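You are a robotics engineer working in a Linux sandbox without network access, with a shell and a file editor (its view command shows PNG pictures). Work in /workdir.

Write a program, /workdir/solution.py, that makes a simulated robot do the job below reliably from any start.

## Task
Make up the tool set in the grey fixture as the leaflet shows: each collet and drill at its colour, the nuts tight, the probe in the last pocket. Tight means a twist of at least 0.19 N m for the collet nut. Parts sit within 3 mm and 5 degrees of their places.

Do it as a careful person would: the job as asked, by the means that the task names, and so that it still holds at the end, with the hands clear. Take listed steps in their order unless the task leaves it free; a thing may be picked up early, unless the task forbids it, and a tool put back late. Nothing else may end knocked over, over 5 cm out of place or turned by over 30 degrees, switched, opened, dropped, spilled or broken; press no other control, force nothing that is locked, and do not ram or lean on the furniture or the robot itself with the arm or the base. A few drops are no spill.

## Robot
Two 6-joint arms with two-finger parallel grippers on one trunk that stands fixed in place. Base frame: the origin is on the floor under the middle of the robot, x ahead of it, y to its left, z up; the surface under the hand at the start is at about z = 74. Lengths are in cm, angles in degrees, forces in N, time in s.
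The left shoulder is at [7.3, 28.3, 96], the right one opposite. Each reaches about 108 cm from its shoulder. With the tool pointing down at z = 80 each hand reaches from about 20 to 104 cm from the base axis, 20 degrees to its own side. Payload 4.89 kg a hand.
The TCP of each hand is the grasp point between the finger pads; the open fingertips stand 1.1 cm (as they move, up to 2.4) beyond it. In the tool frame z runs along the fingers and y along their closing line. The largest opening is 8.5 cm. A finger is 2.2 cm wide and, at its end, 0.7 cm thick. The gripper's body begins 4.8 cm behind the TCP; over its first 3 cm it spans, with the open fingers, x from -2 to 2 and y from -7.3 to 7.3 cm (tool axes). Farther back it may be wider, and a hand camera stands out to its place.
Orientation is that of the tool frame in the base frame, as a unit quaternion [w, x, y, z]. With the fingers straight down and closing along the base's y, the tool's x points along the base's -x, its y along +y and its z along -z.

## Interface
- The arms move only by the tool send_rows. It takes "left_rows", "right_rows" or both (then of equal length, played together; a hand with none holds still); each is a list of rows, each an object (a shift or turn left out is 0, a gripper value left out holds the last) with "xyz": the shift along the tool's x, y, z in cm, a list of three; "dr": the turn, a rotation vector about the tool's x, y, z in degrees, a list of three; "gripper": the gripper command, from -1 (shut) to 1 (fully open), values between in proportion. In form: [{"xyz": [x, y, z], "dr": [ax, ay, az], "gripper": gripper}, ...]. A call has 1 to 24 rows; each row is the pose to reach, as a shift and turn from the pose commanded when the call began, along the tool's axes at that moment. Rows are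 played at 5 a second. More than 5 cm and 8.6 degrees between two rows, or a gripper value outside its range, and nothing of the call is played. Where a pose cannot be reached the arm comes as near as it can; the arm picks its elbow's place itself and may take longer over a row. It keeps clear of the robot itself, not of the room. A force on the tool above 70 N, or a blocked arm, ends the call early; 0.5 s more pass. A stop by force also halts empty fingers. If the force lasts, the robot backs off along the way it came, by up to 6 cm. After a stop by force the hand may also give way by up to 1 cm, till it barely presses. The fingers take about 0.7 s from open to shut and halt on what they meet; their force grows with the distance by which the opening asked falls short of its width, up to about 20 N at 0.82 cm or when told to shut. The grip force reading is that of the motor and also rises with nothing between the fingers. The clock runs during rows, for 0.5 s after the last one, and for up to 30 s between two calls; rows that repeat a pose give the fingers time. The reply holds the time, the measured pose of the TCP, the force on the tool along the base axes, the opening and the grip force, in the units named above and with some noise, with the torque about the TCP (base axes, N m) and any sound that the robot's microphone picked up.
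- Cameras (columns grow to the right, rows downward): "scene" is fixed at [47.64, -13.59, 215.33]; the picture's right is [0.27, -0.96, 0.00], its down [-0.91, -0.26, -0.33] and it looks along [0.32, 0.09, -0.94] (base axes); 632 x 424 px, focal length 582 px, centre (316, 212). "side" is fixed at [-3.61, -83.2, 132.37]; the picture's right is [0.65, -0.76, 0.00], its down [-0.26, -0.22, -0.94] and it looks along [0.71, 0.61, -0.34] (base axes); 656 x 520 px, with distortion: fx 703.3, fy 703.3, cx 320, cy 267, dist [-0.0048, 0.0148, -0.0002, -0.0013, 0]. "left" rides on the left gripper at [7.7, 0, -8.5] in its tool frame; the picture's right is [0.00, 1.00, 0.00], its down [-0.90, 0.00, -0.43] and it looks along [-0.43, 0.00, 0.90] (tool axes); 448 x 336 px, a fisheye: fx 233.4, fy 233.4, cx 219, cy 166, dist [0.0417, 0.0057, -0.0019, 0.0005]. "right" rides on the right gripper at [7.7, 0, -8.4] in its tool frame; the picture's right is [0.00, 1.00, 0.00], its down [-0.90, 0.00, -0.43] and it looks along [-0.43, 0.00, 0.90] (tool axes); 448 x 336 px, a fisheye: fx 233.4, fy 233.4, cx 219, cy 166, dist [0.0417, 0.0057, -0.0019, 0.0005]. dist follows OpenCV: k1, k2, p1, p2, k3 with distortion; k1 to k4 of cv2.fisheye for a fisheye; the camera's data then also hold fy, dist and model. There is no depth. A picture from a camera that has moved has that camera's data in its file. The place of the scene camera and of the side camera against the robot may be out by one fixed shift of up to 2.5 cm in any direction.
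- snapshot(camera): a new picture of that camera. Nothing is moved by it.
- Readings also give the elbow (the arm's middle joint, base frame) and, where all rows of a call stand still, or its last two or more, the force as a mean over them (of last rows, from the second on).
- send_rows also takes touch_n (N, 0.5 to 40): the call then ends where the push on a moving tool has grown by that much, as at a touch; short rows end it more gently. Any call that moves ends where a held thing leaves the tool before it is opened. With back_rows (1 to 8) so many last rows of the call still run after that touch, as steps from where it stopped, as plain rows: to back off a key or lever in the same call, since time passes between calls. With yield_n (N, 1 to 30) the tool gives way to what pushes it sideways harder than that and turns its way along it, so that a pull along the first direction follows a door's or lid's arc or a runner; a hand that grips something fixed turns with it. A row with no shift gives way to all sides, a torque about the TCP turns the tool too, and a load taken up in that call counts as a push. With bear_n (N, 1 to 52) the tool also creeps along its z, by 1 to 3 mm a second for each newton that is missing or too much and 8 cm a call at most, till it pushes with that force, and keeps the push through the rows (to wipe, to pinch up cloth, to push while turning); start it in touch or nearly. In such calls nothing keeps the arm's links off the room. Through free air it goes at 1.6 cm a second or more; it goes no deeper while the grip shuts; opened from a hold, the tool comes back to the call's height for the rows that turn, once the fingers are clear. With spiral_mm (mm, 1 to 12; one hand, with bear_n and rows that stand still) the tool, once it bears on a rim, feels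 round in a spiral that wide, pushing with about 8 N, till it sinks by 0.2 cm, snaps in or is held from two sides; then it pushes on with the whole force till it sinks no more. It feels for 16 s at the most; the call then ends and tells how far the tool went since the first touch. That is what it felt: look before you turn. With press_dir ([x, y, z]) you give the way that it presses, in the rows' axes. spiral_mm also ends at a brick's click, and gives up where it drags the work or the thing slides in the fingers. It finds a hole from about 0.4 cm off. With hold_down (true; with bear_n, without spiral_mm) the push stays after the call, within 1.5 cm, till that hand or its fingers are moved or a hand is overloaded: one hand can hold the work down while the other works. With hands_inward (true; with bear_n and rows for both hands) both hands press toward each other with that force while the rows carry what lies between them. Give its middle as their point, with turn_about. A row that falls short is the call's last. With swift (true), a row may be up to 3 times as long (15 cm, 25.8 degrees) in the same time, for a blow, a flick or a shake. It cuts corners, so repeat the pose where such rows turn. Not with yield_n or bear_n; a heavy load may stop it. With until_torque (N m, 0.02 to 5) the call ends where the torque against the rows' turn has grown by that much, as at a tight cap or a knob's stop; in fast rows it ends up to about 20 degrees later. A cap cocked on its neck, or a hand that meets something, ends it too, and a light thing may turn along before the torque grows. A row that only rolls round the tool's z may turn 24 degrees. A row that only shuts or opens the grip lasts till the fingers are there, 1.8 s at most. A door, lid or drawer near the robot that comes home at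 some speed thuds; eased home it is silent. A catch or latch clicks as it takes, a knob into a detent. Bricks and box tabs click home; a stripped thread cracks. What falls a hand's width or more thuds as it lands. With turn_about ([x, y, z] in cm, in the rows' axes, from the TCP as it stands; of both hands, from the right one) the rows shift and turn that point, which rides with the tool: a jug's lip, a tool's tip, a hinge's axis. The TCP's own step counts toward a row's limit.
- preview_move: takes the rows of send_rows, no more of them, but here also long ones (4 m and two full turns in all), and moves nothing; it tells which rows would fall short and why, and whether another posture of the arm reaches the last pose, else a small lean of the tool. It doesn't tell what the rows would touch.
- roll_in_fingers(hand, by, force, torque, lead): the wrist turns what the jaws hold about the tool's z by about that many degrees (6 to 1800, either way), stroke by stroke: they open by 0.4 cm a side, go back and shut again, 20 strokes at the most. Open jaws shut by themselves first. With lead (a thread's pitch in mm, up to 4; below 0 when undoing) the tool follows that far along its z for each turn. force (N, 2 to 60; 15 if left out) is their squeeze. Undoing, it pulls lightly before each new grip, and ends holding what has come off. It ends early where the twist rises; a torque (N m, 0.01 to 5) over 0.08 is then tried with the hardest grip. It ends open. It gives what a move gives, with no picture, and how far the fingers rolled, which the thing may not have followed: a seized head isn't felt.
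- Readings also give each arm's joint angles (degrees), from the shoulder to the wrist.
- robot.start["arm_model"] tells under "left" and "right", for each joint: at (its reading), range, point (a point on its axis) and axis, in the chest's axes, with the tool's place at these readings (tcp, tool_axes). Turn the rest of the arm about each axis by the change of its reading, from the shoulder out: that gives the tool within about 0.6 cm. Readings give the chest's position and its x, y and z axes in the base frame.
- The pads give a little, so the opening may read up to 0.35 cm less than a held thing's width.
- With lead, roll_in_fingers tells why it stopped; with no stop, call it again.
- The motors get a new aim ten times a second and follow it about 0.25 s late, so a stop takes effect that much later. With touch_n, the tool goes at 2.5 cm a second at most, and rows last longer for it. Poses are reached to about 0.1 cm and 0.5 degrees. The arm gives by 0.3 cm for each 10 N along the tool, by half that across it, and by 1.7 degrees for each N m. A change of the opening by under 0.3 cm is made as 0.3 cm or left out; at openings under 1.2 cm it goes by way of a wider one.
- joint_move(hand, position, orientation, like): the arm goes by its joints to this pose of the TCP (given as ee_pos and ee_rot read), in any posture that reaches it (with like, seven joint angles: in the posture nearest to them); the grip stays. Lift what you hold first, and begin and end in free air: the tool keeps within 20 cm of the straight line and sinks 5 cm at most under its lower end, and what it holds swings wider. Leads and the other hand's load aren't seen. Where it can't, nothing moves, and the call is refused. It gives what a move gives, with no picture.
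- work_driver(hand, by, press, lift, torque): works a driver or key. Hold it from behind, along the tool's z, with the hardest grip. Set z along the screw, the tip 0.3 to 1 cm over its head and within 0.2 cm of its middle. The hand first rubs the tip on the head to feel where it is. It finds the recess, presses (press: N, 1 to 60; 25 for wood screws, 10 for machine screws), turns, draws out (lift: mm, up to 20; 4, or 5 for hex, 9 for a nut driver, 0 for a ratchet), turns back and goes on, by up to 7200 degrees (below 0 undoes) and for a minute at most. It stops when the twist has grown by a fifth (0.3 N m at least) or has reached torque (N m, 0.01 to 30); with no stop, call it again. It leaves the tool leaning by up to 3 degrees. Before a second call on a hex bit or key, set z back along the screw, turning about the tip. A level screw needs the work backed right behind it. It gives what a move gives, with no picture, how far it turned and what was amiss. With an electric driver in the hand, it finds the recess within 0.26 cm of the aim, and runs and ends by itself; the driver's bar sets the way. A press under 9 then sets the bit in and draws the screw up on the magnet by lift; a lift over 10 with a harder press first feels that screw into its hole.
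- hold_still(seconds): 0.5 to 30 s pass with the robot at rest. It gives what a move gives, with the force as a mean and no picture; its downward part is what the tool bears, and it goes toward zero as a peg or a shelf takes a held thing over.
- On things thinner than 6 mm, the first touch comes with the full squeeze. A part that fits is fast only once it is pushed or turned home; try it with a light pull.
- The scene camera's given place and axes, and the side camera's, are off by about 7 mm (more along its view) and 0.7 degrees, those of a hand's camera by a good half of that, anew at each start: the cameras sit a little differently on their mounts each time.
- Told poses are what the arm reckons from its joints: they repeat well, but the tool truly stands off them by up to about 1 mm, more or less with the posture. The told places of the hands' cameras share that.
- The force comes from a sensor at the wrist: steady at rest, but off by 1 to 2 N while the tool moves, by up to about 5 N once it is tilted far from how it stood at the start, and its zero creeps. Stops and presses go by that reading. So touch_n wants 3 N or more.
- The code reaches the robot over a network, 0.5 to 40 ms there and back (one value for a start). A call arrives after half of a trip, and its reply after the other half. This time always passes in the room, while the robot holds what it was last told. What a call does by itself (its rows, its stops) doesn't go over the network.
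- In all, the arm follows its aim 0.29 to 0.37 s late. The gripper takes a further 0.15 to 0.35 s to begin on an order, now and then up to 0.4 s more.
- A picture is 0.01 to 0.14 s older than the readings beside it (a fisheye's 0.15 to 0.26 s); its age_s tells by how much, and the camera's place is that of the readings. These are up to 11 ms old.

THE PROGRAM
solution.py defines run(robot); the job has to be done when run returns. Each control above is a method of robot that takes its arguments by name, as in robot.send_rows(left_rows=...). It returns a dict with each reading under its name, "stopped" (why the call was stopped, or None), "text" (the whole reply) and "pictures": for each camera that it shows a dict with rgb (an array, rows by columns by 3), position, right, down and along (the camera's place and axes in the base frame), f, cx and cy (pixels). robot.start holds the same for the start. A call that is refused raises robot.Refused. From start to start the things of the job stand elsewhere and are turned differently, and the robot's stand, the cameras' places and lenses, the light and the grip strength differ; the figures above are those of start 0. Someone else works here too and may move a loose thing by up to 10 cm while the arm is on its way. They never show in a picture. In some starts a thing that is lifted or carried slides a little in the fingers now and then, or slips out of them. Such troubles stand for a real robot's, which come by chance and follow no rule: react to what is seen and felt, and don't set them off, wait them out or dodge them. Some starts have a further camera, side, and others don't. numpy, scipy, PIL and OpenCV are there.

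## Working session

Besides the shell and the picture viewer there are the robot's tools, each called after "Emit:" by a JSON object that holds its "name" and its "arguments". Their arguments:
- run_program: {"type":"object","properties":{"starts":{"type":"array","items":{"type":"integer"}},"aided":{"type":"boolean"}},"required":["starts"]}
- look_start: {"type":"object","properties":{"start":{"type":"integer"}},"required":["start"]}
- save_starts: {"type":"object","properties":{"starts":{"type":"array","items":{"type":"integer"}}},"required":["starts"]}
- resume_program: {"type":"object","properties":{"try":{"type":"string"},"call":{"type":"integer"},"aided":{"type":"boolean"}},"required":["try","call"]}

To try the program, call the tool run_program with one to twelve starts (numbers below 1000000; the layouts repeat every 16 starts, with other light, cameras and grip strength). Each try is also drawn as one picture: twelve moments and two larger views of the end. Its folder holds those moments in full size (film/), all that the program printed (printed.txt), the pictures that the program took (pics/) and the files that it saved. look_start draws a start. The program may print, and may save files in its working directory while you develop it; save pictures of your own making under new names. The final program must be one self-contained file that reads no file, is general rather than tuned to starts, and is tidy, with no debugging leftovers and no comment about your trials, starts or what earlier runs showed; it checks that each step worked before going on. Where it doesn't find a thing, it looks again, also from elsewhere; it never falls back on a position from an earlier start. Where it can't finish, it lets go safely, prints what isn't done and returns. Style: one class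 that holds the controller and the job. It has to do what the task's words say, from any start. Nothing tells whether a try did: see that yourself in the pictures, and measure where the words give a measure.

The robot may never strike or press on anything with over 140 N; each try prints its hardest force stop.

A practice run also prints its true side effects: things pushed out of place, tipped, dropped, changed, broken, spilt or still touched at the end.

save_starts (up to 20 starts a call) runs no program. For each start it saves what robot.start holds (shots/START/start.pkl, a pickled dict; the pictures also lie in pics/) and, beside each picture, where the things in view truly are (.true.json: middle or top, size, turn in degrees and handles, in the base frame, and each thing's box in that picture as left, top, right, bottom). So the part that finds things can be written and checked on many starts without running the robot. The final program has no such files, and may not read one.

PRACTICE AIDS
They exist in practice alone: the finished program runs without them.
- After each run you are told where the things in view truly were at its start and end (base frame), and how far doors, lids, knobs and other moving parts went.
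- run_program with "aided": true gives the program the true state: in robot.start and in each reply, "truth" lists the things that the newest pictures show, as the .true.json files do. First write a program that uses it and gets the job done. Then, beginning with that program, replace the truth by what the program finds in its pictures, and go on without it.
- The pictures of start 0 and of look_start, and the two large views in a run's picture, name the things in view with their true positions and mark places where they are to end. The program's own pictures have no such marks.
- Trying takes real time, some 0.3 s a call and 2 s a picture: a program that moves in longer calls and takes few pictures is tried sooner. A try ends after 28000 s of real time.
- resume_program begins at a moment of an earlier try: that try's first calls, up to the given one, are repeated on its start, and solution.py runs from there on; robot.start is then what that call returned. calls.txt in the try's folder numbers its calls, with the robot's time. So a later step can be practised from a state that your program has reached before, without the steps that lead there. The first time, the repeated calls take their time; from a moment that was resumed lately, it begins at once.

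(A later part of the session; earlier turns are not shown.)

View /workdir/v/a.png

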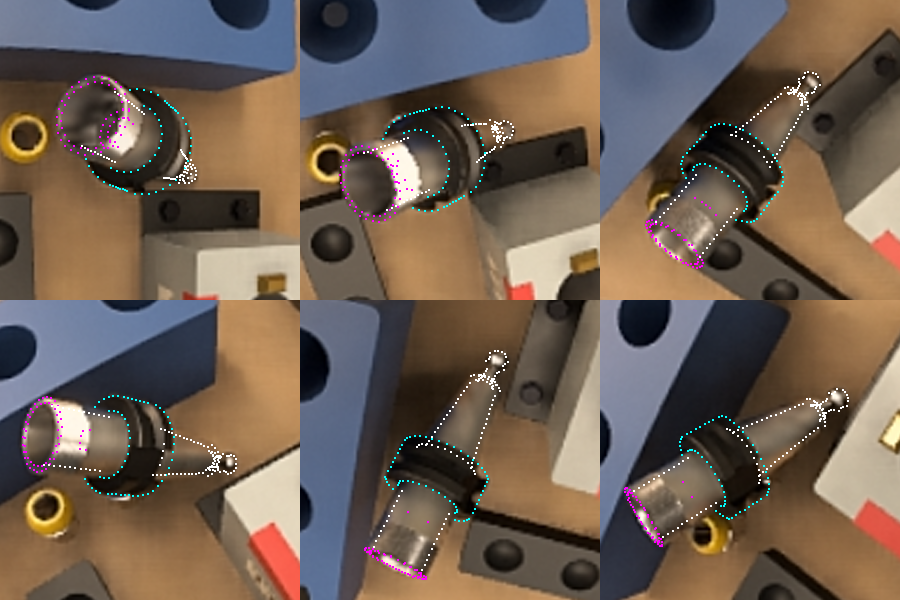

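```bash
cd /workdir; ls dev dev/src; wc -l dev/src/*; cat dev/src/d2_detect.py
```

```text
dev:
band.py
blue.py
cal.pkl
cal.py
cal2.pkl
cam.py
com.py
crop.py
dg.sh
drl.py
ed.py
evaldet.py
gchk.py
hard.py
hit.py
inh2.py
inh3.py
inh4.sh
inh5.py
inhand.py
inv.py
jobat.py
last.py
loads.pkl
loadset.py
loadview.py
mk.sh
mka.sh
mks.sh
mock.py
mockclear.py
mockdrop.py
mockstuck.py
off.py
par.sh
pic.py
prof.py
rd.py
res.py
rum.py
rumm.py
sheet.py
slips.py
src
src_v1
src_v2
src_v3
src_v4
src_v5
src_v6
src_v7_before
t43.py
t44.py
t74.py
t74b.py
t88.py
tip.py
weak.py
world0.pkl
world1.pkl
world10.pkl
world11.pkl
world12.pkl
world13.pkl
world14.pkl
world15.pkl
world2.pkl
world3.pkl
world4.pkl
world5.pkl
world6.pkl
world7.pkl
world8.pkl
world9.pkl
x0.py

dev/src:
a_head.py
b_geom.py
c_kinds.py
d2_detect.py
d3_grips.py
d_pics.py
e_motion.py
f_plan.py
f_survey0.py
g_job.py
z_dev.py
    24 dev/src/a_head.py
   131 dev/src/b_geom.py
   169 dev/src/c_kinds.py
   188 dev/src/d2_detect.py
   135 dev/src/d3_grips.py
   248 dev/src/d_pics.py
   369 dev/src/e_motion.py
   230 dev/src/f_plan.py
    50 dev/src/f_survey0.py
   457 dev/src/g_job.py
   145 dev/src/z_dev.py
  2146 total


def edge_maps(level):
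    """For each of sixteen inward ways, how much a level map shows an outline at or next to each place."""
    maps = []
    for way in WAYS:
        inside, outside = either_side(level, way[::-1] * 0.35 / PITCH)
        edge = np.clip((inside - outside) / 0.35 - 0.1, 0, 1) * np.clip(inside / 0.4, 0, 1)
        edge = (255 * edge).astype(np.uint8)
        maps.append(np.pad(edge // 2 + cv2.dilate(edge, np.ones((3, 3))) // 2, 100))
    return maps


def rest_poses(kind):
    """The ways in which a kind may rest on the table with its middle over the origin, in groups that look alike."""
    if kind.boxes is not None:
        angles = np.arange(-90.0, 90, 4) if kind.radius < 15 else np.arange(-30.0, 31, 2)
        groups = [(yaw(angles), kind.length)]
    else:
        ways = heading(np.arange(0, 360, 7.5 if kind.length > 5 else 22.5))
        groups = [(frame(ways, UP), kind.radius)]
        if kind.family in ("holder", "collet", "nut"):
            leaning = [UP, *(UP + 0.17 * ways[::6])] if kind is HOLDER else [UP]
            groups += [(frame(leaning, X), kind.length / 2), (frame([-UP], X), kind.length / 2)]
    return [[Record(kind=kind, rot=rot, pos=(TABLE + height) * UP - rot @ kind.middle) for rot in rots]
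            for rots, height in groups]


def any_poses(kind):
    """The ways in which a fallen part may lean or lie on other things, in groups by their lean."""
    groups, step = [], 12 if kind.length > 5 else 30
    for lean in np.arange(0, 181, 18 if kind.length > 5 else 30):
        ways = heading(np.linspace(0, 360, int(360 / step * np.sin(np.radians(lean))) + 1, endpoint=False))
        rots = frame(np.sin(np.radians(lean)) * ways + np.cos(np.radians(lean)) * UP, np.cross(UP, ways))
        lowest = ((kind.skin - kind.middle) @ rots[0, 2]).min()
        groups.append([Record(kind=kind, rot=rot, pos=(TABLE + height - lowest) * UP - rot @ kind.middle)
                       for rot in rots for height in np.arange(0, 11, 0.75)])
    return groups


class Overview:
    """The views laid flat between two corners on the table, to guess where things are."""

    def __init__(self, views, low, high):
        self.views, self.near, self.corner = views, [], np.array([low[0], low[1], 0])
        self.shape = tuple((np.subtract(high, low)[:2] / PITCH).astype(int))
        self.edges = {}
        self.bare = (self.level(TABLE, BARE) > 0.5).astype(np.uint8)
        open_ground = cv2.findNonZero(cv2.dilate(cv2.erode(self.bare, np.ones((13, 13))), np.ones((9, 9))))
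        self.table = 1 if open_ground is None else cv2.fillConvexPoly(np.zeros(self.shape), cv2.convexHull(open_ground), 1)

    def level(self, height, material):
        """How much the views show the material on a level plane."""
        points = (np.dstack([*np.indices(self.shape) * PITCH, np.full(self.shape, height)]) + self.corner).astype(np.float32)
        total, seen = np.zeros((2, *self.shape), np.float32)
        for view in self.views:
            pixels, reach = project(view, points), norm(points - view.pos)
            weight = in_sight(view, points, pixels) * ((view.pos[2] - height) / reach * 30 / reach) ** 2
            total += weight * np.clip(likeness(view, material, pixels), 0, 1)
            seen += weight
        return total / (seen + 0.01)

    def answer(self, rest):
        """For each place, how well the outline of a thing resting there would agree with the views."""
        point, _, inward, material = contour(rest, middle_of(rest) + 300 * UP)
        ways, cells, (rows, columns) = way_of(inward), np.round(point[:, :2] / PITCH).astype(int) + 100, self.shape
        shares = []
        for index in np.unique(material):
            chosen = np.flatnonzero((material == index) & (norm(inward[:, :2]) > 0.02))
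            if len(chosen) > 3:
                height, total = round(np.median(point[chosen, 2]) * 2) / 2, np.zeros(self.shape, np.uint16)
                if (height, index) not in self.edges:
                    self.edges[height, index] = edge_maps(self.level(height, index))
                for i in chosen[:250]:
                    total += self.edges[height, index][ways[i]][cells[i, 0]:, cells[i, 1]:][:rows, :columns]
                shares.append(total / np.float32(255 * len(chosen[:250])))
        return 0.7 * np.mean(shares, axis=0) + 0.3 * np.min(shares, axis=0) if shares else np.zeros(self.shape)

    def guesses(self, rests):
        """The places where a thing in one of the rest poses may be, the likeliest first."""
        best, answers = np.zeros(self.shape, int), np.zeros(self.shape)
        for index, rest in enumerate(rests):
            answer = self.answer(rest) * self.table
            best, answers = np.where(answer > answers, index, best), np.maximum(answer, answers)
        for _ in range(150):
            row, column = np.unravel_index(answers.argmax(), self.shape)
            if answers[row, column] < 0.1:
                return
            rest = rests[best[row, column]]
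            yield Record(kind=rest.kind, rot=rest.rot, pos=rest.pos + self.corner + PITCH * np.array([row, column, 0]),
                         answer=answers[row, column])
            answers[max(row - 6, 0):row + 7, max(column - 6, 0):column + 7] = 0


def freedom(thing, slide, lean):
    """The modes in which a resting thing may be off its supposed pose."""
    axis = thing.rot[:, 2]
    if thing.kind.boxes is not None:
        return [[*slide * X, 0, 0, 0], [*slide * Y, 0, 0, 0], [0, 0, 0, *lean * UP]]
    across = frame(axis, UP + 0.01 * X).T[:2]
    return [*np.c_[np.diag([slide, slide, 0.3 * slide]), np.zeros((3, 3))], *np.c_[np.zeros((2, 3)), lean * across]]


def views_of(thing, views, count=8):
    """The nearest of the views that show the thing."""
    points = thing.pos + np.outer([0.4, 1, 1.6] if thing.kind.boxes is None else [1], thing.rot @ thing.kind.middle)
    shown = [view for view in views if thing.kind.boxes is not None or in_sight(view, points, project(view, points)).any()]
    return sorted(shown, key=lambda view: norm(view.pos - middle_of(thing)))[:count]


def belief(thing, views):
    """How sure it is, from 0 to 1, that the views show the thing at its pose."""
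    scores, counts = agreement(thing, views)
    steel = 0.1 if abs(thing.rot[2, 2]) > 0.9 else 0.7
    weights = np.minimum(counts, 25) * np.where(np.arange(len(counts)) == STEEL, steel, 1)
    paint = thing.kind.paint
    return min(dot(scores, weights) / max(weights.sum(), 1), 1.3 * scores[paint]) * min(1, counts[paint] / 8)


def clashes(thing, other, slack=0.15):
    """Whether the two cannot both be where they are said to be. Upright parts may stand in a block's holes."""
    if thing.kind.boxes is not None:
        return other.kind.boxes is not None and distance_to(other, thing.pos + 0.5 * UP) < 0
    if thing.rot[2, 2] > 0.97 and thing.kind.family in getattr(other.kind, "holds", ()):
        return False
    core = 0.7 * skin_of(thing) + 0.3 * middle_of(thing)
    core += 0.9 * (other.kind is FIXTURE) * UP  # a part may lie between the keys of a pocket
    together = other.kind.boxes is None and norm(middle_of(thing) - middle_of(other)) < min(thing.kind.radius, other.kind.radius)
    return together or distance_to(other, core).min() < -slack


def rests_on(thing, others):
    """Whether the thing touches the table or one of the others."""
    skin = skin_of(thing)
    return skin[:, 2].min() < TABLE + 0.8 or any(distance_to(other, skin).min() < 0.8 for other in others)


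def either_way(thing):
    """A lying part as it is and end for end about its painted zone."""
    kind = thing.kind
    if kind.boxes is not None or abs(thing.rot[2, 2]) > 0.5:
        return [thing]
    mark = np.median(kind.walls[kind.walls[:, 4] == kind.paint, 0])
    return [thing, Record(kind=kind, rot=yaw(180.0) @ thing.rot, pos=thing.pos + 2 * mark * thing.rot[:, 2])]


def search(kinds, overview, known, earlier, poses=rest_poses):
    """The things of these kinds that the views show besides the known ones.

    The guesses come from the overview, the blocks' holes and where things were earlier. They are fitted
    in rounds, and a round skips those that the surest things so far explain.
    """
    streams = [(kind, overview.guesses(rests)) for kind in kinds for rests in poses(kind)]
    for kind in kinds:
        places = [(block.pos + block.rot @ hole, np.eye(3)) for block in known
                  if kind.family in getattr(block.kind, "holds", ()) for hole in block.kind.holes]
        places = [(thing.pos, thing.rot) for thing in earlier if thing.kind is kind] + places
        streams.append((kind, iter([Record(kind=kind, pos=pos, rot=rot) for pos, rot in places])))
    fitted, taken = [], []
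    for _ in range(4):
        sure = known + [thing for thing in taken if thing.belief > 0.62]
        for kind, stream in streams:
            missing = kind.count - sum(other.kind is kind for other in sure)
            free = (guess for guess in stream if not any(clashes(guess, other, 0.7) for other in sure))
            for guess in itertools.islice(free, missing + 3 if missing > 0 else 0):
                for thing in either_way(guess):
                    near = overview.near if overview.near and thing.rot[2, 2] > 0.9 else views_of(thing, overview.views)
                    if near:
                        fit(thing, near, freedom(thing, 0.7, 7), (0.7, 0.6, 0.5, 0.4, 0.3, 0.2, 0.2))
                        thing.belief = belief(thing, near)
                        fitted.append(thing)
        taken = []
        for thing in sorted(fitted, key=lambda thing: -thing.belief * (thing.kind.length * thing.kind.radius) ** 0.2):
            others = known + taken
            if (thing.belief > SURE and sum(other.kind is thing.kind for other in others) < thing.kind.count
                    and rests_on(thing, others) and not any(clashes(thing, other) for other in others)):
                taken.append(thing)
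    return taken


def find_leaflet(overview):
    """The leaflet, which leans back from its lower edge, or None."""
    found = []
    for foot in itertools.islice(overview.guesses(rest_poses(LEAFLET_FOOT)[0]), 4):
        leaflet = Record(kind=LEAFLET, pos=foot.pos - 3 * foot.rot[:, 0], rot=foot.rot @ turn([0, 28.6, 0]))
        fit(leaflet, overview.views, freedom(leaflet, 1, 3), (3, 2, 1.5, 1, 0.5, 0.3))
        found.append((belief(leaflet, overview.views), len(found), leaflet))
    return max(found)[2] if found and max(found)[0] > 0.6 else None
```

```bash
cd /workdir; cat dev/src/a_head.py dev/src/b_geom.py dev/src/c_kinds.py
```

```text
"""Make up the tool set as the leaflet shows: holders, collets, drills, nuts and, last, the probe.

The hand cameras are calibrated on the fixture and find every thing by fitting its outline to their
pictures. Grasps and paths are searched against the things found, and each step is checked by sight
or by feel. Lengths are in cm, angles in degrees, forces in N and torques in N m.
"""
import itertools
from contextlib import suppress
from functools import lru_cache
from types import SimpleNamespace as Record

import cv2
import numpy as np
from scipy.spatial.transform import Rotation

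X, Y, UP = np.eye(3)
SIDE = {"left": 1, "right": -1}
TABLE = 74.0
OPEN = 8.5
LENS = np.array([7.68, 0.0, -8.43])
LENS_AXES = np.array([[0, 1, 0], [-0.9025, 0, -0.4308], [-0.4308, 0, 0.9025]]).T
STAND_OFF = 6.0  # from where the hand goes straight in to a grip
FAR = 3.0  # clearances beyond this are all alike


# ---------------------------------------------------------------------------------- geometry

def dot(a, b):
    return np.einsum("...i,...i->...", a, b)


def norm(v):
    return np.sqrt(dot(v, v))


def unit(v):
    return v / (norm(v)[..., None] + 1e-12)


def turn(vector):
    """Rotation matrices for rotation vectors in degrees."""
    vector = np.asarray(vector, float)
    matrices = Rotation.from_rotvec(vector.reshape(-1, 3), degrees=True).as_matrix()
    return matrices.reshape(vector.shape + (3,))


def yaw(angle):
    return turn(np.multiply.outer(angle, UP))


def turn_between(a, b):
    """The rotation vectors, in the axes of a, that lead from the frames a to the frames b."""
    return Rotation.from_matrix(np.swapaxes(a, -1, -2) @ b).as_rotvec(degrees=True)


def frame(z, x):
    """Frames with the given z axes and their x axes as near to x as they can be."""
    z = unit(np.asarray(z, float))
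    y = unit(np.cross(z, x))
    return np.stack(np.broadcast_arrays(np.cross(y, z), y, z), -1)


def heading(angle):
    angle = np.radians(angle)
    return np.stack([np.cos(angle), np.sin(angle), np.zeros_like(angle)], -1)


def apply(rot, v):
    return np.einsum("...ij,...j->...i", rot, v)


def without(things, others):
    return [thing for thing in things if not any(thing is other for other in others)]


def grid(*axes):
    """Every combination of the values, as one flat array for each axis."""
    return [a.ravel() for a in np.meshgrid(*axes, indexing="ij")]


# ------------------------------------------------------------------------------------- arms

UPPER_ARM, FOREARM, WRIST_SIDE, WRIST_DROP, HAND_LENGTH = 42.5, 39.2, 13.35, 10.0, 24.2
JOINT_RANGE = np.array([[-100, -85, 12, -58, 28, -171], [100, 105, 150, 265, 152, 171]])


def shoulder(hand):
    return np.array([6.0, 42.0 * SIDE[hand], 96.0])


def arm_joints(hand, pos, rot):
    """The joint angles that put the tool at the poses, and whether they are within range."""
    mirror = np.array([1, SIDE[hand], 1])
    x, z = rot[..., 0] * mirror, rot[..., 2] * mirror
    wrist = (pos - shoulder(hand)) * mirror - HAND_LENGTH * z
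    offset = np.arcsin(np.minimum(1, WRIST_SIDE / norm(wrist[..., :2])))
    swing = np.degrees(np.arctan2(wrist[..., 1], wrist[..., 0]) + offset)
    out, across = heading(swing), heading(swing + 90)
    drop = -unit(np.cross(across, z))
    far, high = dot(wrist - WRIST_DROP * drop, out), (wrist - WRIST_DROP * drop)[..., 2]
    bend = (far ** 2 + high ** 2 - UPPER_ARM ** 2 - FOREARM ** 2) / (2 * UPPER_ARM * FOREARM)
    elbow = np.arccos(np.clip(bend, -1, 1))
    lift = np.arctan2(far, high) - np.arctan2(FOREARM * np.sin(elbow), UPPER_ARM + FOREARM * np.cos(elbow))
    nod = lift + elbow + np.pi / 2 - np.arctan2(dot(drop, out), drop[..., 2])
    nod = (nod + 1.33) % (2 * np.pi) - 1.33
    sway = np.arccos(np.clip(-dot(z, across), -1, 1))
    roll = np.arctan2(dot(np.cross(drop, x), z), -dot(drop, x))
    joints = np.degrees(np.stack([-np.radians(swing), lift, elbow, nod, sway, roll], -1))
    return joints, ((joints > JOINT_RANGE[0]) & (joints < JOINT_RANGE[1])).all(-1)


def arm_shape(hand, joints):
    """The tool's poses at the joint angles, and spheres that cover the forearm and the wrist."""
    mirror = np.array([1, SIDE[hand], 1])
    out, across = heading(-joints[..., 0]), heading(90 - joints[..., 0])
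    _, lift, elbow, nod, sway, roll = np.moveaxis(np.radians(joints)[..., None], -2, 0)

    def leaning(angle):
        return np.sin(angle) * out + np.cos(angle) * UP

    fore, drop = leaning(lift + elbow), leaning(lift + elbow + np.pi / 2 - nod)
    first = UPPER_ARM * leaning(lift) + FOREARM * fore
    second = first - WRIST_SIDE * across
    wrist = second + WRIST_DROP * drop
    z = np.sin(sway) * np.cross(across, drop) - np.cos(sway) * across
    x = np.sin(roll) * np.cross(z, drop) - np.cos(roll) * drop
    centres = [first - 24 * fore, first - 16 * fore, first - 8 * fore, first, first + 2 * across,
               (first + second) / 2, second, second - 2 * drop, (second + wrist) / 2, wrist, wrist - 2 * z]
    centres = np.stack(centres, -2) * mirror + shoulder(hand)
    return (wrist + HAND_LENGTH * z) * mirror + shoulder(hand), frame(z * mirror, x * mirror), centres


def finger_tip(opening):
    """How far the fingertips stand beyond the TCP."""
    return np.sqrt(5.75 ** 2 - (opening / 2 - 0.57) ** 2) - 3.3


@lru_cache(maxsize=None)
def hand_spheres(opening):
    """Rows of (x, y, z, radius) in the tool frame that cover the gripper and its camera."""
    pad, tip = opening / 2, finger_tip(opening)
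    root, knuckle = tip - 4.45, (6.2, -6.4 - 2.3 * opening / OPEN)
    bars = [((pad + 0.38, tip - 0.38), (pad + 0.38, root + 0.7), (-0.72, 0, 0.72), 0.38, 6),
            ((pad, tip), (pad + 0.75, tip), (-1.1, 0, 1.1), 0.0, 2),
            ((pad + 0.85, tip - 1.1), (pad + 0.85, root), (-0.58, 0.58), 0.52, 5),
            ((pad + 1.5, root - 0.65), (pad + 2.5, root - 0.65), (-0.7, 0.7), 0.7, 2),
            ((pad + 2.5, root - 0.65), knuckle, (-0.5, 0.5), 0.9, 5),
            ((pad + 0.75, root), (1.3, -7.75), (-1.3, 1.3), 0.65, 5),
            ((5.0, knuckle[1] - 1), (2.2, -7.0), (0,), 2.0, 2)]
    spheres = [(x, side * y, z, radius) for start, end, xs, radius, count in bars
               for y, z in np.linspace(start, end, count) for x in xs for side in (1, -1)]
    spheres += [(0, 0, -7.0, 2.0), (8.0, 0, -10.0, 2.6), (5.5, 0, -11.5, 2.0)]
    spheres += [(-4.4, y, z, 1.4) for y in (-0.8, 0.8) for z in (-9.7, -11.5, -13.3)]
    return np.array(spheres + [(0, 0, z, 4.2) for z in (-11.5, -14.5, -17.5, -20.5)])


# ----------------------------------------------------------------------------------- shapes

PLAIN, STEEL, DARK, GREY, LIGHT, WOOD, GOLD, RED, BLUE, GREEN, YELLOW, BARE = range(-1, 11)
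METALS = STEEL, GREY, LIGHT
COLOURS = {"red": RED, "blue": BLUE, "green": GREEN, "yellow": YELLOW}
CELL, RIM = 0.05, 9.5  # the raster that holds the distance to a turned part, and its margin


def creases(rows):
    """Edge points, each with its tangent and the normal, inward way and material of its two faces."""
    fields = ("point", "tangent", "normal", "inward", "material")
    return Record(**{name: np.array(column) for name, column in zip(fields, zip(*rows))})


def turned(name, profile, **facts):
    """A solid of revolution about z from rows of (height, radius, material from there on)."""
    corners = np.array([row[:2] for row in profile], float)
    materials = np.array([row[2] for row in profile[:-1]])
    ways = unit(np.diff(corners, axis=0))
    rows, walls, skin = [], [], []
    for i, (height, radius) in enumerate(corners[1:-1]):
        for out in heading(np.linspace(0, 360, int(8 + 14 * radius), endpoint=False)):
            before, after = (a * UP + r * out for a, r in ways[i:i + 2])
            rows.append((height * UP + radius * out, np.cross(UP, out),
                         [a * out - r * UP for a, r in ways[i:i + 2]], [-before, after], materials[i:i + 2]))
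    for start, end, way, material in zip(corners, corners[1:], ways, materials):
        if end[0] - start[0] > 0.25:
            shares = np.linspace(0, 1, int((end[0] - start[0]) / 0.3) + 3)[1:-1, None]
            walls += [(*point, *way, material) for point in start + shares * (end - start)]
        for height, radius in np.linspace(start, end, int(norm(end - start)) + 2)[:-1]:
            skin += list(height * UP + radius * heading(np.arange(0, 360, 45.0)))
    length, radius = corners.max(0)
    solid = np.zeros((int((radius + RIM) / CELL), int((length + 2 * RIM) / CELL)), np.uint8)
    cv2.fillPoly(solid, [np.round((corners + [RIM, 0]) / CELL).astype(np.int32)], 1)
    outside, inside = (cv2.distanceTransform(mask, cv2.DIST_L2, cv2.DIST_MASK_PRECISE) for mask in (1 - solid, solid))
    return Record(name=name, boxes=None, length=length, radius=radius, middle=length / 2 * UP, creases=creases(rows),
                  walls=np.array(walls), skin=np.unique(np.round(skin, 2), axis=0),
                  distance=(outside - inside) * CELL, **facts)


def cuboid(name, size, top=PLAIN, sides=PLAIN, extras=(), marks=(), count=1, holds=(), holes=()):
    """A block that stands on its origin; extras are further (middle, half size) boxes.

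    The families of parts that it holds stand with their feet at its holes.
    """
    half, rows = np.array(size) / 2, list(marks)
    for (i, j), a, b in itertools.product(((2, 0), (2, 1), (0, 1)), (1, -1), (1, -1)):
        one, other, along = a * np.eye(3)[i], b * np.eye(3)[j], np.eye(3)[3 - i - j]
        for share in np.linspace(-0.85, 0.85, int(2 * half @ along / 0.6) + 2):
            rows.append(((one + other + share * along + UP) * half, along, [one, other], [-other, -one],
                         [top if one[2] > 0 else sides, sides]))
    return Record(name=name, boxes=np.array([(half * UP, half), *extras], float), paint=top, count=count,
                  length=size[2], radius=norm(half[:2]), middle=size[2] * UP, creases=creases(rows),
                  skin=np.array([row[0] for row in rows]), family="block", holds=holds, holes=holes)


def collet(colour, bore):
    paint = COLOURS[colour]
    return turned(f"{colour} collet",
                  [(0, bore, STEEL), (0, 0.85, STEEL), (2.55, 1.2, paint), (2.75, 1.22, paint), (3.5, 0.87, paint),
                   (3.5, bore, PLAIN), (0, bore, PLAIN)], family="collet", count=1, paint=paint)


def drill(colour, radius, length):
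    paint = COLOURS[colour]
    return turned(f"{colour} drill",
                  [(0, 0, PLAIN), (0, radius, PLAIN), (4.9, radius, paint), (5.73, radius, GOLD),
                   (length - 0.6 * radius, radius, GOLD), (length, 0, GOLD)],
                  family="drill", count=1, paint=paint)


SHANK = [(0, 0, STEEL), (0, 0.4, STEEL), (0.2, 0.55, STEEL), (0.65, 0.55, STEEL), (0.9, 0.35, STEEL),
         (1.8, 0.35, STEEL), (1.8, 0.52, STEEL), (2.1, 0.52, STEEL), (2.1, 0.88, STEEL),
         (6.87, 1.59, DARK), (6.87, 2.25, DARK), (8.87, 2.25, DARK)]
HOLDER = turned("holder", [*SHANK, (8.87, 1.55, STEEL), (12.4, 1.55, LIGHT), (12.4, 1.33, PLAIN), (9.7, 1.0, LIGHT),
                           (9.7, 0.64, PLAIN), (8.8, 0.64, PLAIN), (8.8, 0, PLAIN)], family="holder", count=4, paint=DARK)
PROBE = turned("probe", [*SHANK, (8.87, 2.0, DARK), (11.5, 2.0, RED), (12.5, 2.0, DARK), (13.4, 2.0, DARK),
                         (14.6, 0.92, DARK), (14.6, 0.25, PLAIN), (15.7, 0.25, PLAIN), (16.2, 0.12, PLAIN),
                         (18.6, 0.12, PLAIN), (18.6, 0, PLAIN)], family="probe", count=1, paint=DARK)
NUT = turned("nut", [(0.4, 1.6, PLAIN), (0, 1.6, GREY), (0, 2.05, DARK), (1.85, 2.05, DARK), (2.25, 1.75, GREY),
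                     (2.25, 1.05, PLAIN), (1.9, 1.1, PLAIN), (1.5, 1.6, PLAIN), (0.4, 1.6, PLAIN)],
             family="nut", count=4, paint=DARK)
DRILL_SIZES = {"red": (0.3, 8.8), "blue": (0.4, 9.3), "green": (0.5, 9.8), "yellow": (0.6, 10.3)}
COLLETS = {colour: collet(colour, size[0]) for colour, size in DRILL_SIZES.items()}
DRILLS = {colour: drill(colour, *size) for colour, size in DRILL_SIZES.items()}
PARTS = [PROBE, HOLDER, NUT, *COLLETS.values(), *DRILLS.values()]

POCKETS = np.outer([16, 8, 0, -8, -16], Y) + 7.5 * UP
FIXTURE = cuboid(
    "fixture", (8, 40, 7.5), LIGHT, PLAIN,
    extras=[((0, 0, 0.55), (4, 22.5, 0.55)), *((pocket + 0.4 * UP, (0.8, 2.7, 0.4)) for pocket in POCKETS)],
    marks=[(pocket + 1.67 * out, np.cross(UP, out), [UP, -out], [out, -UP], [LIGHT, PLAIN])
           for pocket in POCKETS for out in heading(np.r_[-48:49:8.0, 132:229:8.0])],
    holds=("holder", "probe"), holes=POCKETS - 6.3 * UP)
RACK = cuboid("rack", (20.8, 6.9, 7.5), BLUE, BLUE, count=2, holds=("holder", "probe"),
              holes=[(x, 0, 0.6) for x in (-7.4, 0, 7.4)])
TRAY = cuboid("tray", (20, 4, 1.4), DARK, DARK, holds=("collet",), holes=[(x, 0, 0.45) for x in (-7.5, -2.5, 2.5, 7.5)])
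BLOCK = cuboid("drill block", (20, 5, 3.4), WOOD, holds=("drill",), holes=[(x, 0, 0.6) for x in (-7.5, -2.5, 2.5, 7.5)])
STANDS = [RACK, TRAY, BLOCK]
LEAFLET_FOOT = cuboid("leaflet", (6, 42, 0.1), LIGHT, PLAIN)
LEAFLET = cuboid("leaflet", (0.3, 42, 29.7), LIGHT, LIGHT, extras=[((7, 0, 13), (7.6, 21.6, 17.5))])


def unseen(pos, size, rot=np.eye(3)):
    """A space that the arms keep out of because nothing is known of it."""
    return Record(kind=cuboid("unseen space", size), pos=pos, rot=rot)


def distance_to(thing, points):
    """The signed distance from the points to the thing."""
    (x, y, z), kind = np.tensordot(thing.rot, points - thing.pos, (0, -1)), thing.kind
    if kind.boxes is None:
        rows, columns = kind.distance.shape
        row = np.minimum(np.sqrt(x * x + y * y) / CELL + 0.5, rows - 1).astype(int)
        return kind.distance[row, np.clip((z + RIM) / CELL + 0.5, 0, columns - 1).astype(int)]
    nearest = np.inf
    for middle, half in kind.boxes:
        beyond = np.array([np.abs(place - at) - size for place, at, size in zip((x, y, z), middle, half)])
        nearest = np.minimum(nearest, np.sqrt((np.maximum(beyond, 0) ** 2).sum(0)) + np.minimum(beyond.max(0), 0))
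    return nearest


def middle_of(thing):
    return thing.pos + thing.rot @ thing.kind.middle


def skin_of(thing):
    """Points all over a part's surface, or along a block's edges."""
    return thing.pos + thing.kind.skin @ thing.rot.T


def contour(thing, eye, whole=False):
    """The points of the thing's outline as seen from the eye: place, tangent, inward way and material.

    Unless the whole is asked for, these are only the points that their material's colour marks.
    """
    edges, local, unmarked = thing.kind.creases, (eye - thing.pos) @ thing.rot, PLAIN - whole
    shown = np.where(dot(edges.normal, (local - edges.point)[:, None]) > 0, edges.material, PLAIN - 1)
    keep = np.flatnonzero((shown.max(1) > unmarked) & (shown[:, 0] != shown[:, 1]))
    face = shown[keep].argmax(1)
    parts = [(edges.point[keep], edges.tangent[keep], edges.inward[keep, face], shown[keep, face])]
    if thing.kind.boxes is None:
        height, radius, rise, spread, material = thing.kind.walls.T
        grazing = (radius + spread / rise * (local[2] - height)) / (norm(local[:2]) + 1e-6)
        keep = (np.abs(grazing) < 1) & (material > unmarked)
        shown = np.where((material == STEEL) & (not whole), 0.8 * radius, radius)  # the rim of steel mirrors the table
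        for side in (1, -1):
            out = heading(np.degrees(np.arctan2(local[1], local[0]) + side * np.arccos(grazing[keep])))
            parts.append((shown[keep, None] * out + height[keep, None] * UP,
                          spread[keep, None] * out + rise[keep, None] * UP, -out, material[keep].astype(int)))
    point, tangent, inward, material = (np.concatenate(column) for column in zip(*parts))
    point, keep = point @ thing.rot.T + thing.pos, slice(None)
    if thing.kind.boxes is None:
        sight = point + np.geomspace(0.3, 9, 14)[:, None, None] * unit(eye - point)
        keep = distance_to(thing, sight).min(0) > np.where((material == STEEL) & (not whole), -0.4, -0.11)
        keep &= (material != LIGHT) | (whole or thing.rot[2, 2] > 0.7)  # steel shines white only where it faces up
    return point[keep], tangent[keep] @ thing.rot.T, inward[keep] @ thing.rot.T, material[keep]


def bounds(thing):
    """The lowest and the highest corner of an upright box around the thing."""
    if thing.kind.boxes is None:
        ends = np.array([thing.pos, thing.pos + thing.kind.length * thing.rot[:, 2]])
        return ends.min(0) - thing.kind.radius, ends.max(0) + thing.kind.radius
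    middles = thing.kind.boxes[:, 0] @ thing.rot.T + thing.pos
    halves = thing.kind.boxes[:, 1] @ np.abs(thing.rot.T)
    return (middles - halves).min(0), (middles + halves).max(0)
```

```bash
cd /workdir; cat dev/src/d_pics.py; cat dev/inv.py dev/rumm.py dev/t88.py
```

```text
# --------------------------------------------------------------------------------- pictures

TABLE_COLOUR = np.array([0.66, 0.52, 0.38], np.float32)
SPREAD_OF_MOUNT = np.array([0.4, 0.4, 0.8, 0.5, 0.5, 0.5])


def lens_curve(view, angle):
    """How far from the picture's centre, in focal lengths, a ray at that angle lands."""
    if view.dist is None:
        return np.tan(np.minimum(angle, 1.5))
    return angle * np.polyval([*view.dist[::-1], 1], angle * angle)


def project(view, points):
    local = (points - view.pos) @ view.rot
    aside = norm(local[..., :2]) + 1e-9
    scale = view.focal * lens_curve(view, np.minimum(np.arctan2(aside, local[..., 2]), 1.5)) / aside
    return view.centre + local[..., :2] * scale[..., None]


def likeness(view, material, pixels):
    """How much the view shows the material at the pixels; zero outside the picture."""
    flat = pixels.reshape(-1, 2).astype(np.float32)
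    sheet = np.resize(flat, (len(flat) // 256 + 1, 256, 2))
    values = cv2.remap(view.maps[material], sheet, None, cv2.INTER_LINEAR, borderValue=100).ravel()
    return values[:len(flat)].reshape(pixels.shape[:-1]) / np.float32(100) - 1


def material_maps(colour):
    """For each material, how much each pixel looks like it: about 1 where it does, 0 or less where not."""
    red, green, blue = np.moveaxis(colour, -1, 0)
    most = colour.max(-1)
    scale = most + 0.1
    grey = (blue - red) / scale / 0.36 + 1.0
    return [grey,
            (0.62 - most) / 0.45,
            1.4 * grey - 0.3,
            (colour.min(-1) - 0.38) / 0.25,
            np.minimum(green - 0.52, red - blue - 0.17) / 0.18,
            (np.minimum(red, green) - blue) / scale / 0.3 - 0.6,
            (red - green) / scale / 0.45 - 0.4,
            grey - 0.93,
            (green - np.maximum(red, blue)) / scale / 0.3,
            (np.minimum(red, green) - blue) / scale / 0.45 - 0.4,
            2 - norm(unit(colour) - unit(TABLE_COLOUR)) / 0.05 - np.maximum(0.3 - most, 0) / 0.05]


def make_view(picture, hand, opening):
    """A picture with its camera, its colours balanced on the table's, and the fingers blanked out."""
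    axes = np.stack([picture["right"], picture["down"], picture["along"]], 1)
    told = (np.array(picture["position"], float), Rotation.from_matrix(axes).as_matrix())
    view = Record(hand=hand, told=told, pos=told[0], rot=told[1], focal=picture["f"],
                  centre=np.array([picture["cx"], picture["cy"]], float),
                  dist=np.array(picture["dist"]) if picture.get("model") == "fisheye" else None)
    colour = cv2.GaussianBlur(np.asarray(picture["rgb"], np.float32) / 255, (0, 0), 0.6)
    view.free = np.zeros(colour.shape[:2], np.uint8)
    view.free[3:-3, 3:-3] = 1
    if hand:
        lens = Record(**{**vars(view), "pos": LENS, "rot": LENS_AXES})
        spheres = hand_spheres(round(opening, 1))
        spheres = spheres[spheres[:, 2] > -9]
        sizes = view.focal * (spheres[:, 3] + 0.4) / norm(spheres[:, :3] - LENS)
        for pixel, size in zip(project(lens, spheres[:, :3]), sizes):
            cv2.circle(view.free, tuple(int(c) for c in pixel), int(size) + 2, 0, -1)
    view.depth = view.free * np.float32(1e3)
    red, green, blue = np.moveaxis(colour, -1, 0) + 0.01
    tan = (view.free > 0) & (red > 1.08 * green) & (green > 1.12 * blue) & (red < 2.8 * blue) & (red > 0.2)
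    table = TABLE_COLOUR
    if tan.sum() > 500:
        table = np.median(colour[tan & (green >= np.percentile(green[tan], 30))], axis=0)
    colour *= TABLE_COLOUR / table
    view.maps = [np.clip(100 * layer + 100.5, 0, 250).astype(np.uint8) for layer in material_maps(colour)]
    view.tones = np.clip(200 * np.sqrt(colour), 0, 255).astype(np.uint8)
    return view


def remount(view, mount):
    """Put the view's camera where the correction of its mount says."""
    view.pos, view.rot = view.told[0] + view.told[1] @ mount[:3], view.told[1] @ turn(mount[3:])


def shade(view, blocks):
    """Note for each pixel how far it sees before one of the blocks is in the way."""
    rows, columns = view.free.shape
    pixels = np.dstack(np.meshgrid(np.arange(0.5, columns, 2), np.arange(0.5, rows, 2))) - view.centre
    angles = np.linspace(0, 1.5, 200)
    angle = np.interp(norm(pixels) / view.focal, lens_curve(view, angles), angles)[..., None]
    rays = np.dstack([np.sin(angle) * unit(pixels), np.cos(angle)]) @ view.rot.T
    depth = np.full(rays.shape[:2], 1e3, np.float32)
    for block in blocks:
        middle, half = block.kind.boxes[0]
        eye, ways = (view.pos - block.pos) @ block.rot - middle, rays @ block.rot + 1e-9
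        slabs = np.abs((half - 0.1) / ways)
        enter, leave = (-eye / ways - slabs).max(-1), (-eye / ways + slabs).min(-1)
        depth = np.where((enter < leave) & (enter > 0), np.minimum(depth, enter + 0.4), depth)
    view.depth = cv2.resize(depth.astype(np.float32), (columns, rows), interpolation=cv2.INTER_NEAREST) * view.free


def in_sight(view, points, pixels):
    rows, columns = view.depth.shape
    column, row = np.moveaxis(np.clip(pixels + 0.5, 0, [columns - 1, rows - 1]).astype(int), -1, 0)
    return view.depth[row, column] > norm(points - view.pos)


def pictured(view, point, tangent, inward):
    """Outline points in a view: their pixels, the pixels per cm and the ways along and into the outline."""
    pixel = project(view, point)
    slope = np.stack([project(view, point + 0.01 * axis) - pixel for axis in np.eye(3)], -1) / 0.01
    along = apply(slope, tangent)
    across = unit(along[:, ::-1] * [1, -1])
    return pixel, slope, along, across * np.where(dot(across, apply(slope, inward)) < 0, -1, 1)[:, None]


def edge_profiles(thing, view, offsets):
    """Samples across the thing's outline in a view, at offsets in pixels that count inward."""
    point, tangent, inward, material = contour(thing, view.pos)
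    pixel, slope, along, across = pictured(view, point, tangent, inward)
    keep = in_sight(view, point, pixel) & (norm(along) > 0.25 * norm(slope).mean(-1))
    point, material, pull = point[keep], material[keep], np.einsum("nij,ni->nj", slope[keep], across[keep])
    pixels = pixel[keep, None] + offsets[:, None] * across[keep, None]
    values = np.zeros(pixels.shape[:2])
    for index in np.unique(material):
        values[material == index] = likeness(view, index, pixels[material == index])
    return point, pull, material, values


def find_edges(thing, view, reach):
    """Where the picture shows the thing's outline: points, pixels per cm, offsets in pixels and weights."""
    reach = max(1.5, reach * view.focal / norm(middle_of(thing) - view.pos))
    offsets = np.arange(-int(2 * reach) - 3, int(2 * reach) + 4) / 2
    point, pull, material, values = edge_profiles(thing, view, offsets)
    steps, offsets = values[:, 4:] - values[:, :-4], offsets[2:-2]
    best = (steps * (1 - 0.4 * (offsets / offsets[-1]) ** 2)).argmax(1)
    height = steps[np.arange(len(best)), best]
    peak = np.maximum(steps - height[:, None] / 2, 0) * (np.abs(offsets - offsets[best, None]) < 2.1)
    weight = np.clip(height / 0.3 - 0.2, 0, 1) * (best > 0) * (best < len(offsets) - 1)
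    return point, pull, material, dot(peak, offsets) / (peak.sum(1) + 1e-9), weight, reach


def fit(thing, views, modes, reaches, mount=None):
    """Move the thing till its outline lies on the pictures' edges.

    Each row of modes is a shift and a turn about its middle that it may well have made. A mount that
    is given is fitted along with it. The edges are sought within each of the reaches in turn.
    """
    modes, count = np.asarray(modes, float), len(modes)
    first_middle, first_rot = middle_of(thing), thing.rot
    state = np.r_[np.zeros(count + BARE), [] if mount is None else mount / SPREAD_OF_MOUNT]
    for reach in reaches:
        rows = []
        for view in views:
            point, pull, material, offset, weight, pixels = find_edges(thing, view, reach)
            bleed = 0.6 * np.eye(BARE)[material]  # each material's edges show a little in or out
            offset = offset - bleed @ state[count:count + BARE]
            effect = np.c_[np.c_[pull, np.radians(np.cross(point - middle_of(thing), pull))] @ modes.T, bleed]
            weight = weight * np.where(material == STEEL, 0.3, 1) * min(1, 30 / (weight.sum() + 1))
            if mount is not None:
                own = np.c_[pull @ view.rot, np.radians(np.cross(point - view.pos, pull)) @ view.rot]
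                effect = np.c_[effect, -own * SPREAD_OF_MOUNT]
            rows.append(np.c_[effect, offset, weight, np.full(len(offset), pixels / 3)])
        rows = np.concatenate(rows)
        effect, (offset, weight, scale) = rows[:, :-3], rows[:, -3:].T
        step = np.zeros(len(state))
        for slack in (3, 2, 1, 1):
            trust = weight / (1 + ((offset - effect @ step) / (slack * scale)) ** 2) / (2 * scale) ** 2
            step = np.linalg.solve((effect.T * trust) @ effect + np.eye(len(state)), (effect.T * trust) @ offset - state)
        state = state + step
        motion = state[:count] @ modes
        thing.rot = turn(motion[3:]) @ first_rot
        thing.pos = first_middle + motion[:3] - thing.rot @ thing.kind.middle
        if mount is not None:
            mount[:] = state[-6:] * SPREAD_OF_MOUNT
            for view in views:
                remount(view, mount)


def agreement(thing, views):
    """For each material of the thing, how well the views show its outline (0 to 1), and from how many points."""
    sums, counts = np.zeros((2, BARE))
    for view in views:
        _, _, material, values = edge_profiles(thing, view, np.array([-2.2, -1.2, 1.2, 2.2]))
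        inside, outside = values[:, 2:].mean(1), values[:, :2].mean(1)
        np.add.at(sums, material, np.clip((inside - outside) / 0.35, -0.5, 1) * np.clip(inside / 0.4, 0, 1))
        np.add.at(counts, material, 1)
    return sums / np.maximum(counts, 1), counts


WAYS = heading(np.arange(16) * 22.5)[:, :2]


def way_of(vectors):
    """The nearest of the sixteen ways."""
    return (vectors[:, :2] @ WAYS.T).argmax(1)


def either_side(image, step):
    """An image as it is a step ahead of each pixel, and a step behind."""
    return [cv2.warpAffine(image, np.c_[np.eye(2), side * step], image.shape[1::-1], borderMode=cv2.BORDER_REPLICATE)
            for side in (-1, 1)]


def rim_maps(view, material, blur):
    """For each inward way, how much each pixel looks like the material's rim. Any edge will do for bare metal."""
    if material == PLAIN:
        sides = [either_side(view.tones / np.float32(200), 1.3 * way) for way in WAYS]
        maps = np.array([np.minimum(norm(inside - outside) / 0.07, 1) for inside, outside in sides])
        maps = np.maximum(maps - 0.7 * np.roll(maps, 4, 0), 0)
    else:
        sides = [either_side(view.maps[material] / np.float32(100) - 1, 1.3 * way) for way in WAYS]
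        maps = [np.clip((inside - outside) / 0.35, 0, 1) * np.clip(inside / 0.4, 0, 1) for inside, outside in sides]
    return np.array([np.pad(cv2.GaussianBlur(layer, (0, 0), blur), 1) for layer in maps])


def moved_in_hand(held, view, pad, hinge):
    """The pose to which a held part has slid or swung about the pads' hinge, or None if the view shows it unmoved."""
    ways = np.array([held.rot[:, 2], np.cross(held.rot[:, 2], hinge), hinge])
    count, maps = len(contour(held, view.pos, True)[0]), lru_cache(lambda *key: rim_maps(view, *key))
    odds = [0.008, 0.03, 0, 0.0007 if held.kind.length > 11 else 0.005]

    def posed(move):
        swing = turn(move[3] * hinge)
        return Record(kind=held.kind, pos=pad + swing @ (held.pos - pad) + move[:3] @ ways, rot=swing @ held.rot)

    def best_near(move, blur, steps, counts):
        *spans, angles = (step * np.arange(-n, n + 1) for step, n in zip(steps, counts))
        options, shifts = [], np.stack(grid(*spans), 1)
        for angle in angles:
            point, tangent, inward, material = contour(posed(move + [0, 0, 0, angle]), view.pos, True)
            way, material = way_of(pictured(view, point, tangent, inward)[3]), np.where(np.isin(material, METALS), PLAIN, material)
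            pixels = project(view, point + (shifts @ ways)[:, None])
            column, row = np.clip(pixels + 1.5, 0, np.add(view.free.shape[::-1], 1)).astype(int).T
            shown = np.zeros(row.shape)
            for index in np.unique(material):
                chosen = material == index
                shown[chosen] = maps(index, blur)[way[chosen, None], row[chosen], column[chosen]]
            moves = move + np.c_[shifts, np.full(len(shifts), angle)]
            scores = norm(np.cross(tangent, unit(point - view.pos))) @ (shown - 0.15) / count - np.abs(moves) @ odds
            options.append((scores.max(), moves[scores.argmax()]))
        return max(options, key=lambda option: option[0])

    closely = 0.7, (0.04, 0.07, 0.07, 0.7), (5, 4, 2, 4)
    score, move = best_near(best_near(np.zeros(4), 1.5, (0.15, 0.2, 0.1, 2.0), (16, 5, 0, 30))[1], *closely)
    return posed(move * [1, 1, 0, 1]) if score > best_near(np.zeros(4), *closely)[0] + 0.05 else None


PITCH = 0.25  # of the maps that look straight down on the table
SURE = 0.4  # the belief from which a sighting counts
import sys; sys.path.insert(0,'/workdir/dev')
from pic import *
NAMES='STEEL DARK GREY LIGHT WOOD GOLD RED BLUE GREEN YELLOW'.split()
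def groups(run):
    L=logof(run); P=[l for l in L if 'pic' in l and l['args']['camera']!='scene']; G=[]
    for l in P:
        k='rummage' if 'rummage' in l['by'] else 'sweep' if 'sweep' in l['by'] else 'other'
        if G and G[-1][0]==k and len(G[-1][1])<(6 if k=='rummage' else 16): G[-1][1].append(l)
        else: G.append((k,[l]))
    return G
def rep(t,V):
    s,n=agreement(t,V); return f'b{belief(t,V):.2f} '+' '.join(f'{NAMES[i]}{s[i]:.2f}/{n[i]:.0f}' for i in np.flatnonzero(n))
if __name__=='__main__':
  for run,a,b,c,m in (('029_start80',490,580,'green',[70.3,-2,75.75]),('029_start88',1455,1525,'red',[80.7,-6.3,75.75])):
    for k,ls in groups(run):
        if a<ls[0]['n']<b and k!='other':
            V=[viewof(l) for l in ls]; t=Record(kind=COLLETS[c],rot=frame(-UP,X),pos=np.array(m)+1.75*UP); V=views_of(t,V)
            if not V: continue
            r0=rep(t,V); fit(t,V,freedom(t,.7,7),(0.7,0.6,0.5,0.4,0.3,0.2,0.2)); print(run,k,ls[0]['n'],len(V),r0,'| fit',middle_of(t)-m,t.rot[2,2].round(2),rep(t,V))
import sys; sys.path.insert(0,'/workdir/dev')
from inv import *
def replay(run,n,kinds=None,site=None):
    k,ls=[g for g in groups(run) if g[1][0]['n']<=n<=g[1][-1]['n']+1][0]; V=[viewof(l) for l in ls]; W=V[0].things
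    site=np.array([t[1] for t in ls[0]['things'] if t[0]=='unseen space'][-1]); O=Overview(V,site-15,site+15); O.table=1
    kinds=kinds or [k for k in PARTS if sum(t.kind is k for t in W)<k.count]
    return V,W,O,kinds,site
if __name__=='__main__':
  for a in sys.argv[1:]:
    run,n=a.split(':'); V,W,O,kinds,site=replay(run,int(n)); t0=time.time()
    print(a,site,[k.name for k in kinds])
    for t in search(kinds,O,W,[],any_poses):
        N=views_of(t,V); print('   ',t.kind.name,middle_of(t),t.rot[:,2],len(N),rep(t,N),[round(float(belief(t,[v])),2) for v in N],f'{time.time()-t0:.0f}s')
import sys; sys.path.insert(0,'/workdir/dev')
from rumm import *
for n in (137,149,207):
    V,W,O,kinds,site=replay('029_start88',n)
    best=[]
    for h in (170.,185.,200.):
        t=Record(kind=HOLDER,rot=frame(heading(h)+UP,UP)); t.pos=np.array([84.9,21.6,78.7])-t.rot@HOLDER.middle; N=views_of(t,V)
        fit(t,N,freedom(t,.7,7),(0.7,0.6,0.5,0.4,0.3,0.2,0.2)); best.append((belief(t,N),h,t))
    t=max(best)[2]; print(n,site,middle_of(t),t.rot[:,2],rep(t,N),'rests',rests_on(t,W),'clash',[o.kind.name for o in W if clashes(t,o)])
    for g in any_poses(HOLDER)[1:5]:
        G=list(itertools.islice(O.guesses(g),8)); print('   lean',g[0].rot[2,2].round(2),[(middle_of(x).round(),round(float(x.answer),2),round(float(x.rot[:,2]@t.rot[:,2]),2),[o.kind.name for o in W if clashes(x,o,.7)]) for x in G if norm(middle_of(x)-middle_of(t))<4],[round(float(x.answer),2) for x in G])
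    if n==137: sheet(crops(S,t,V,6,300),3)
```

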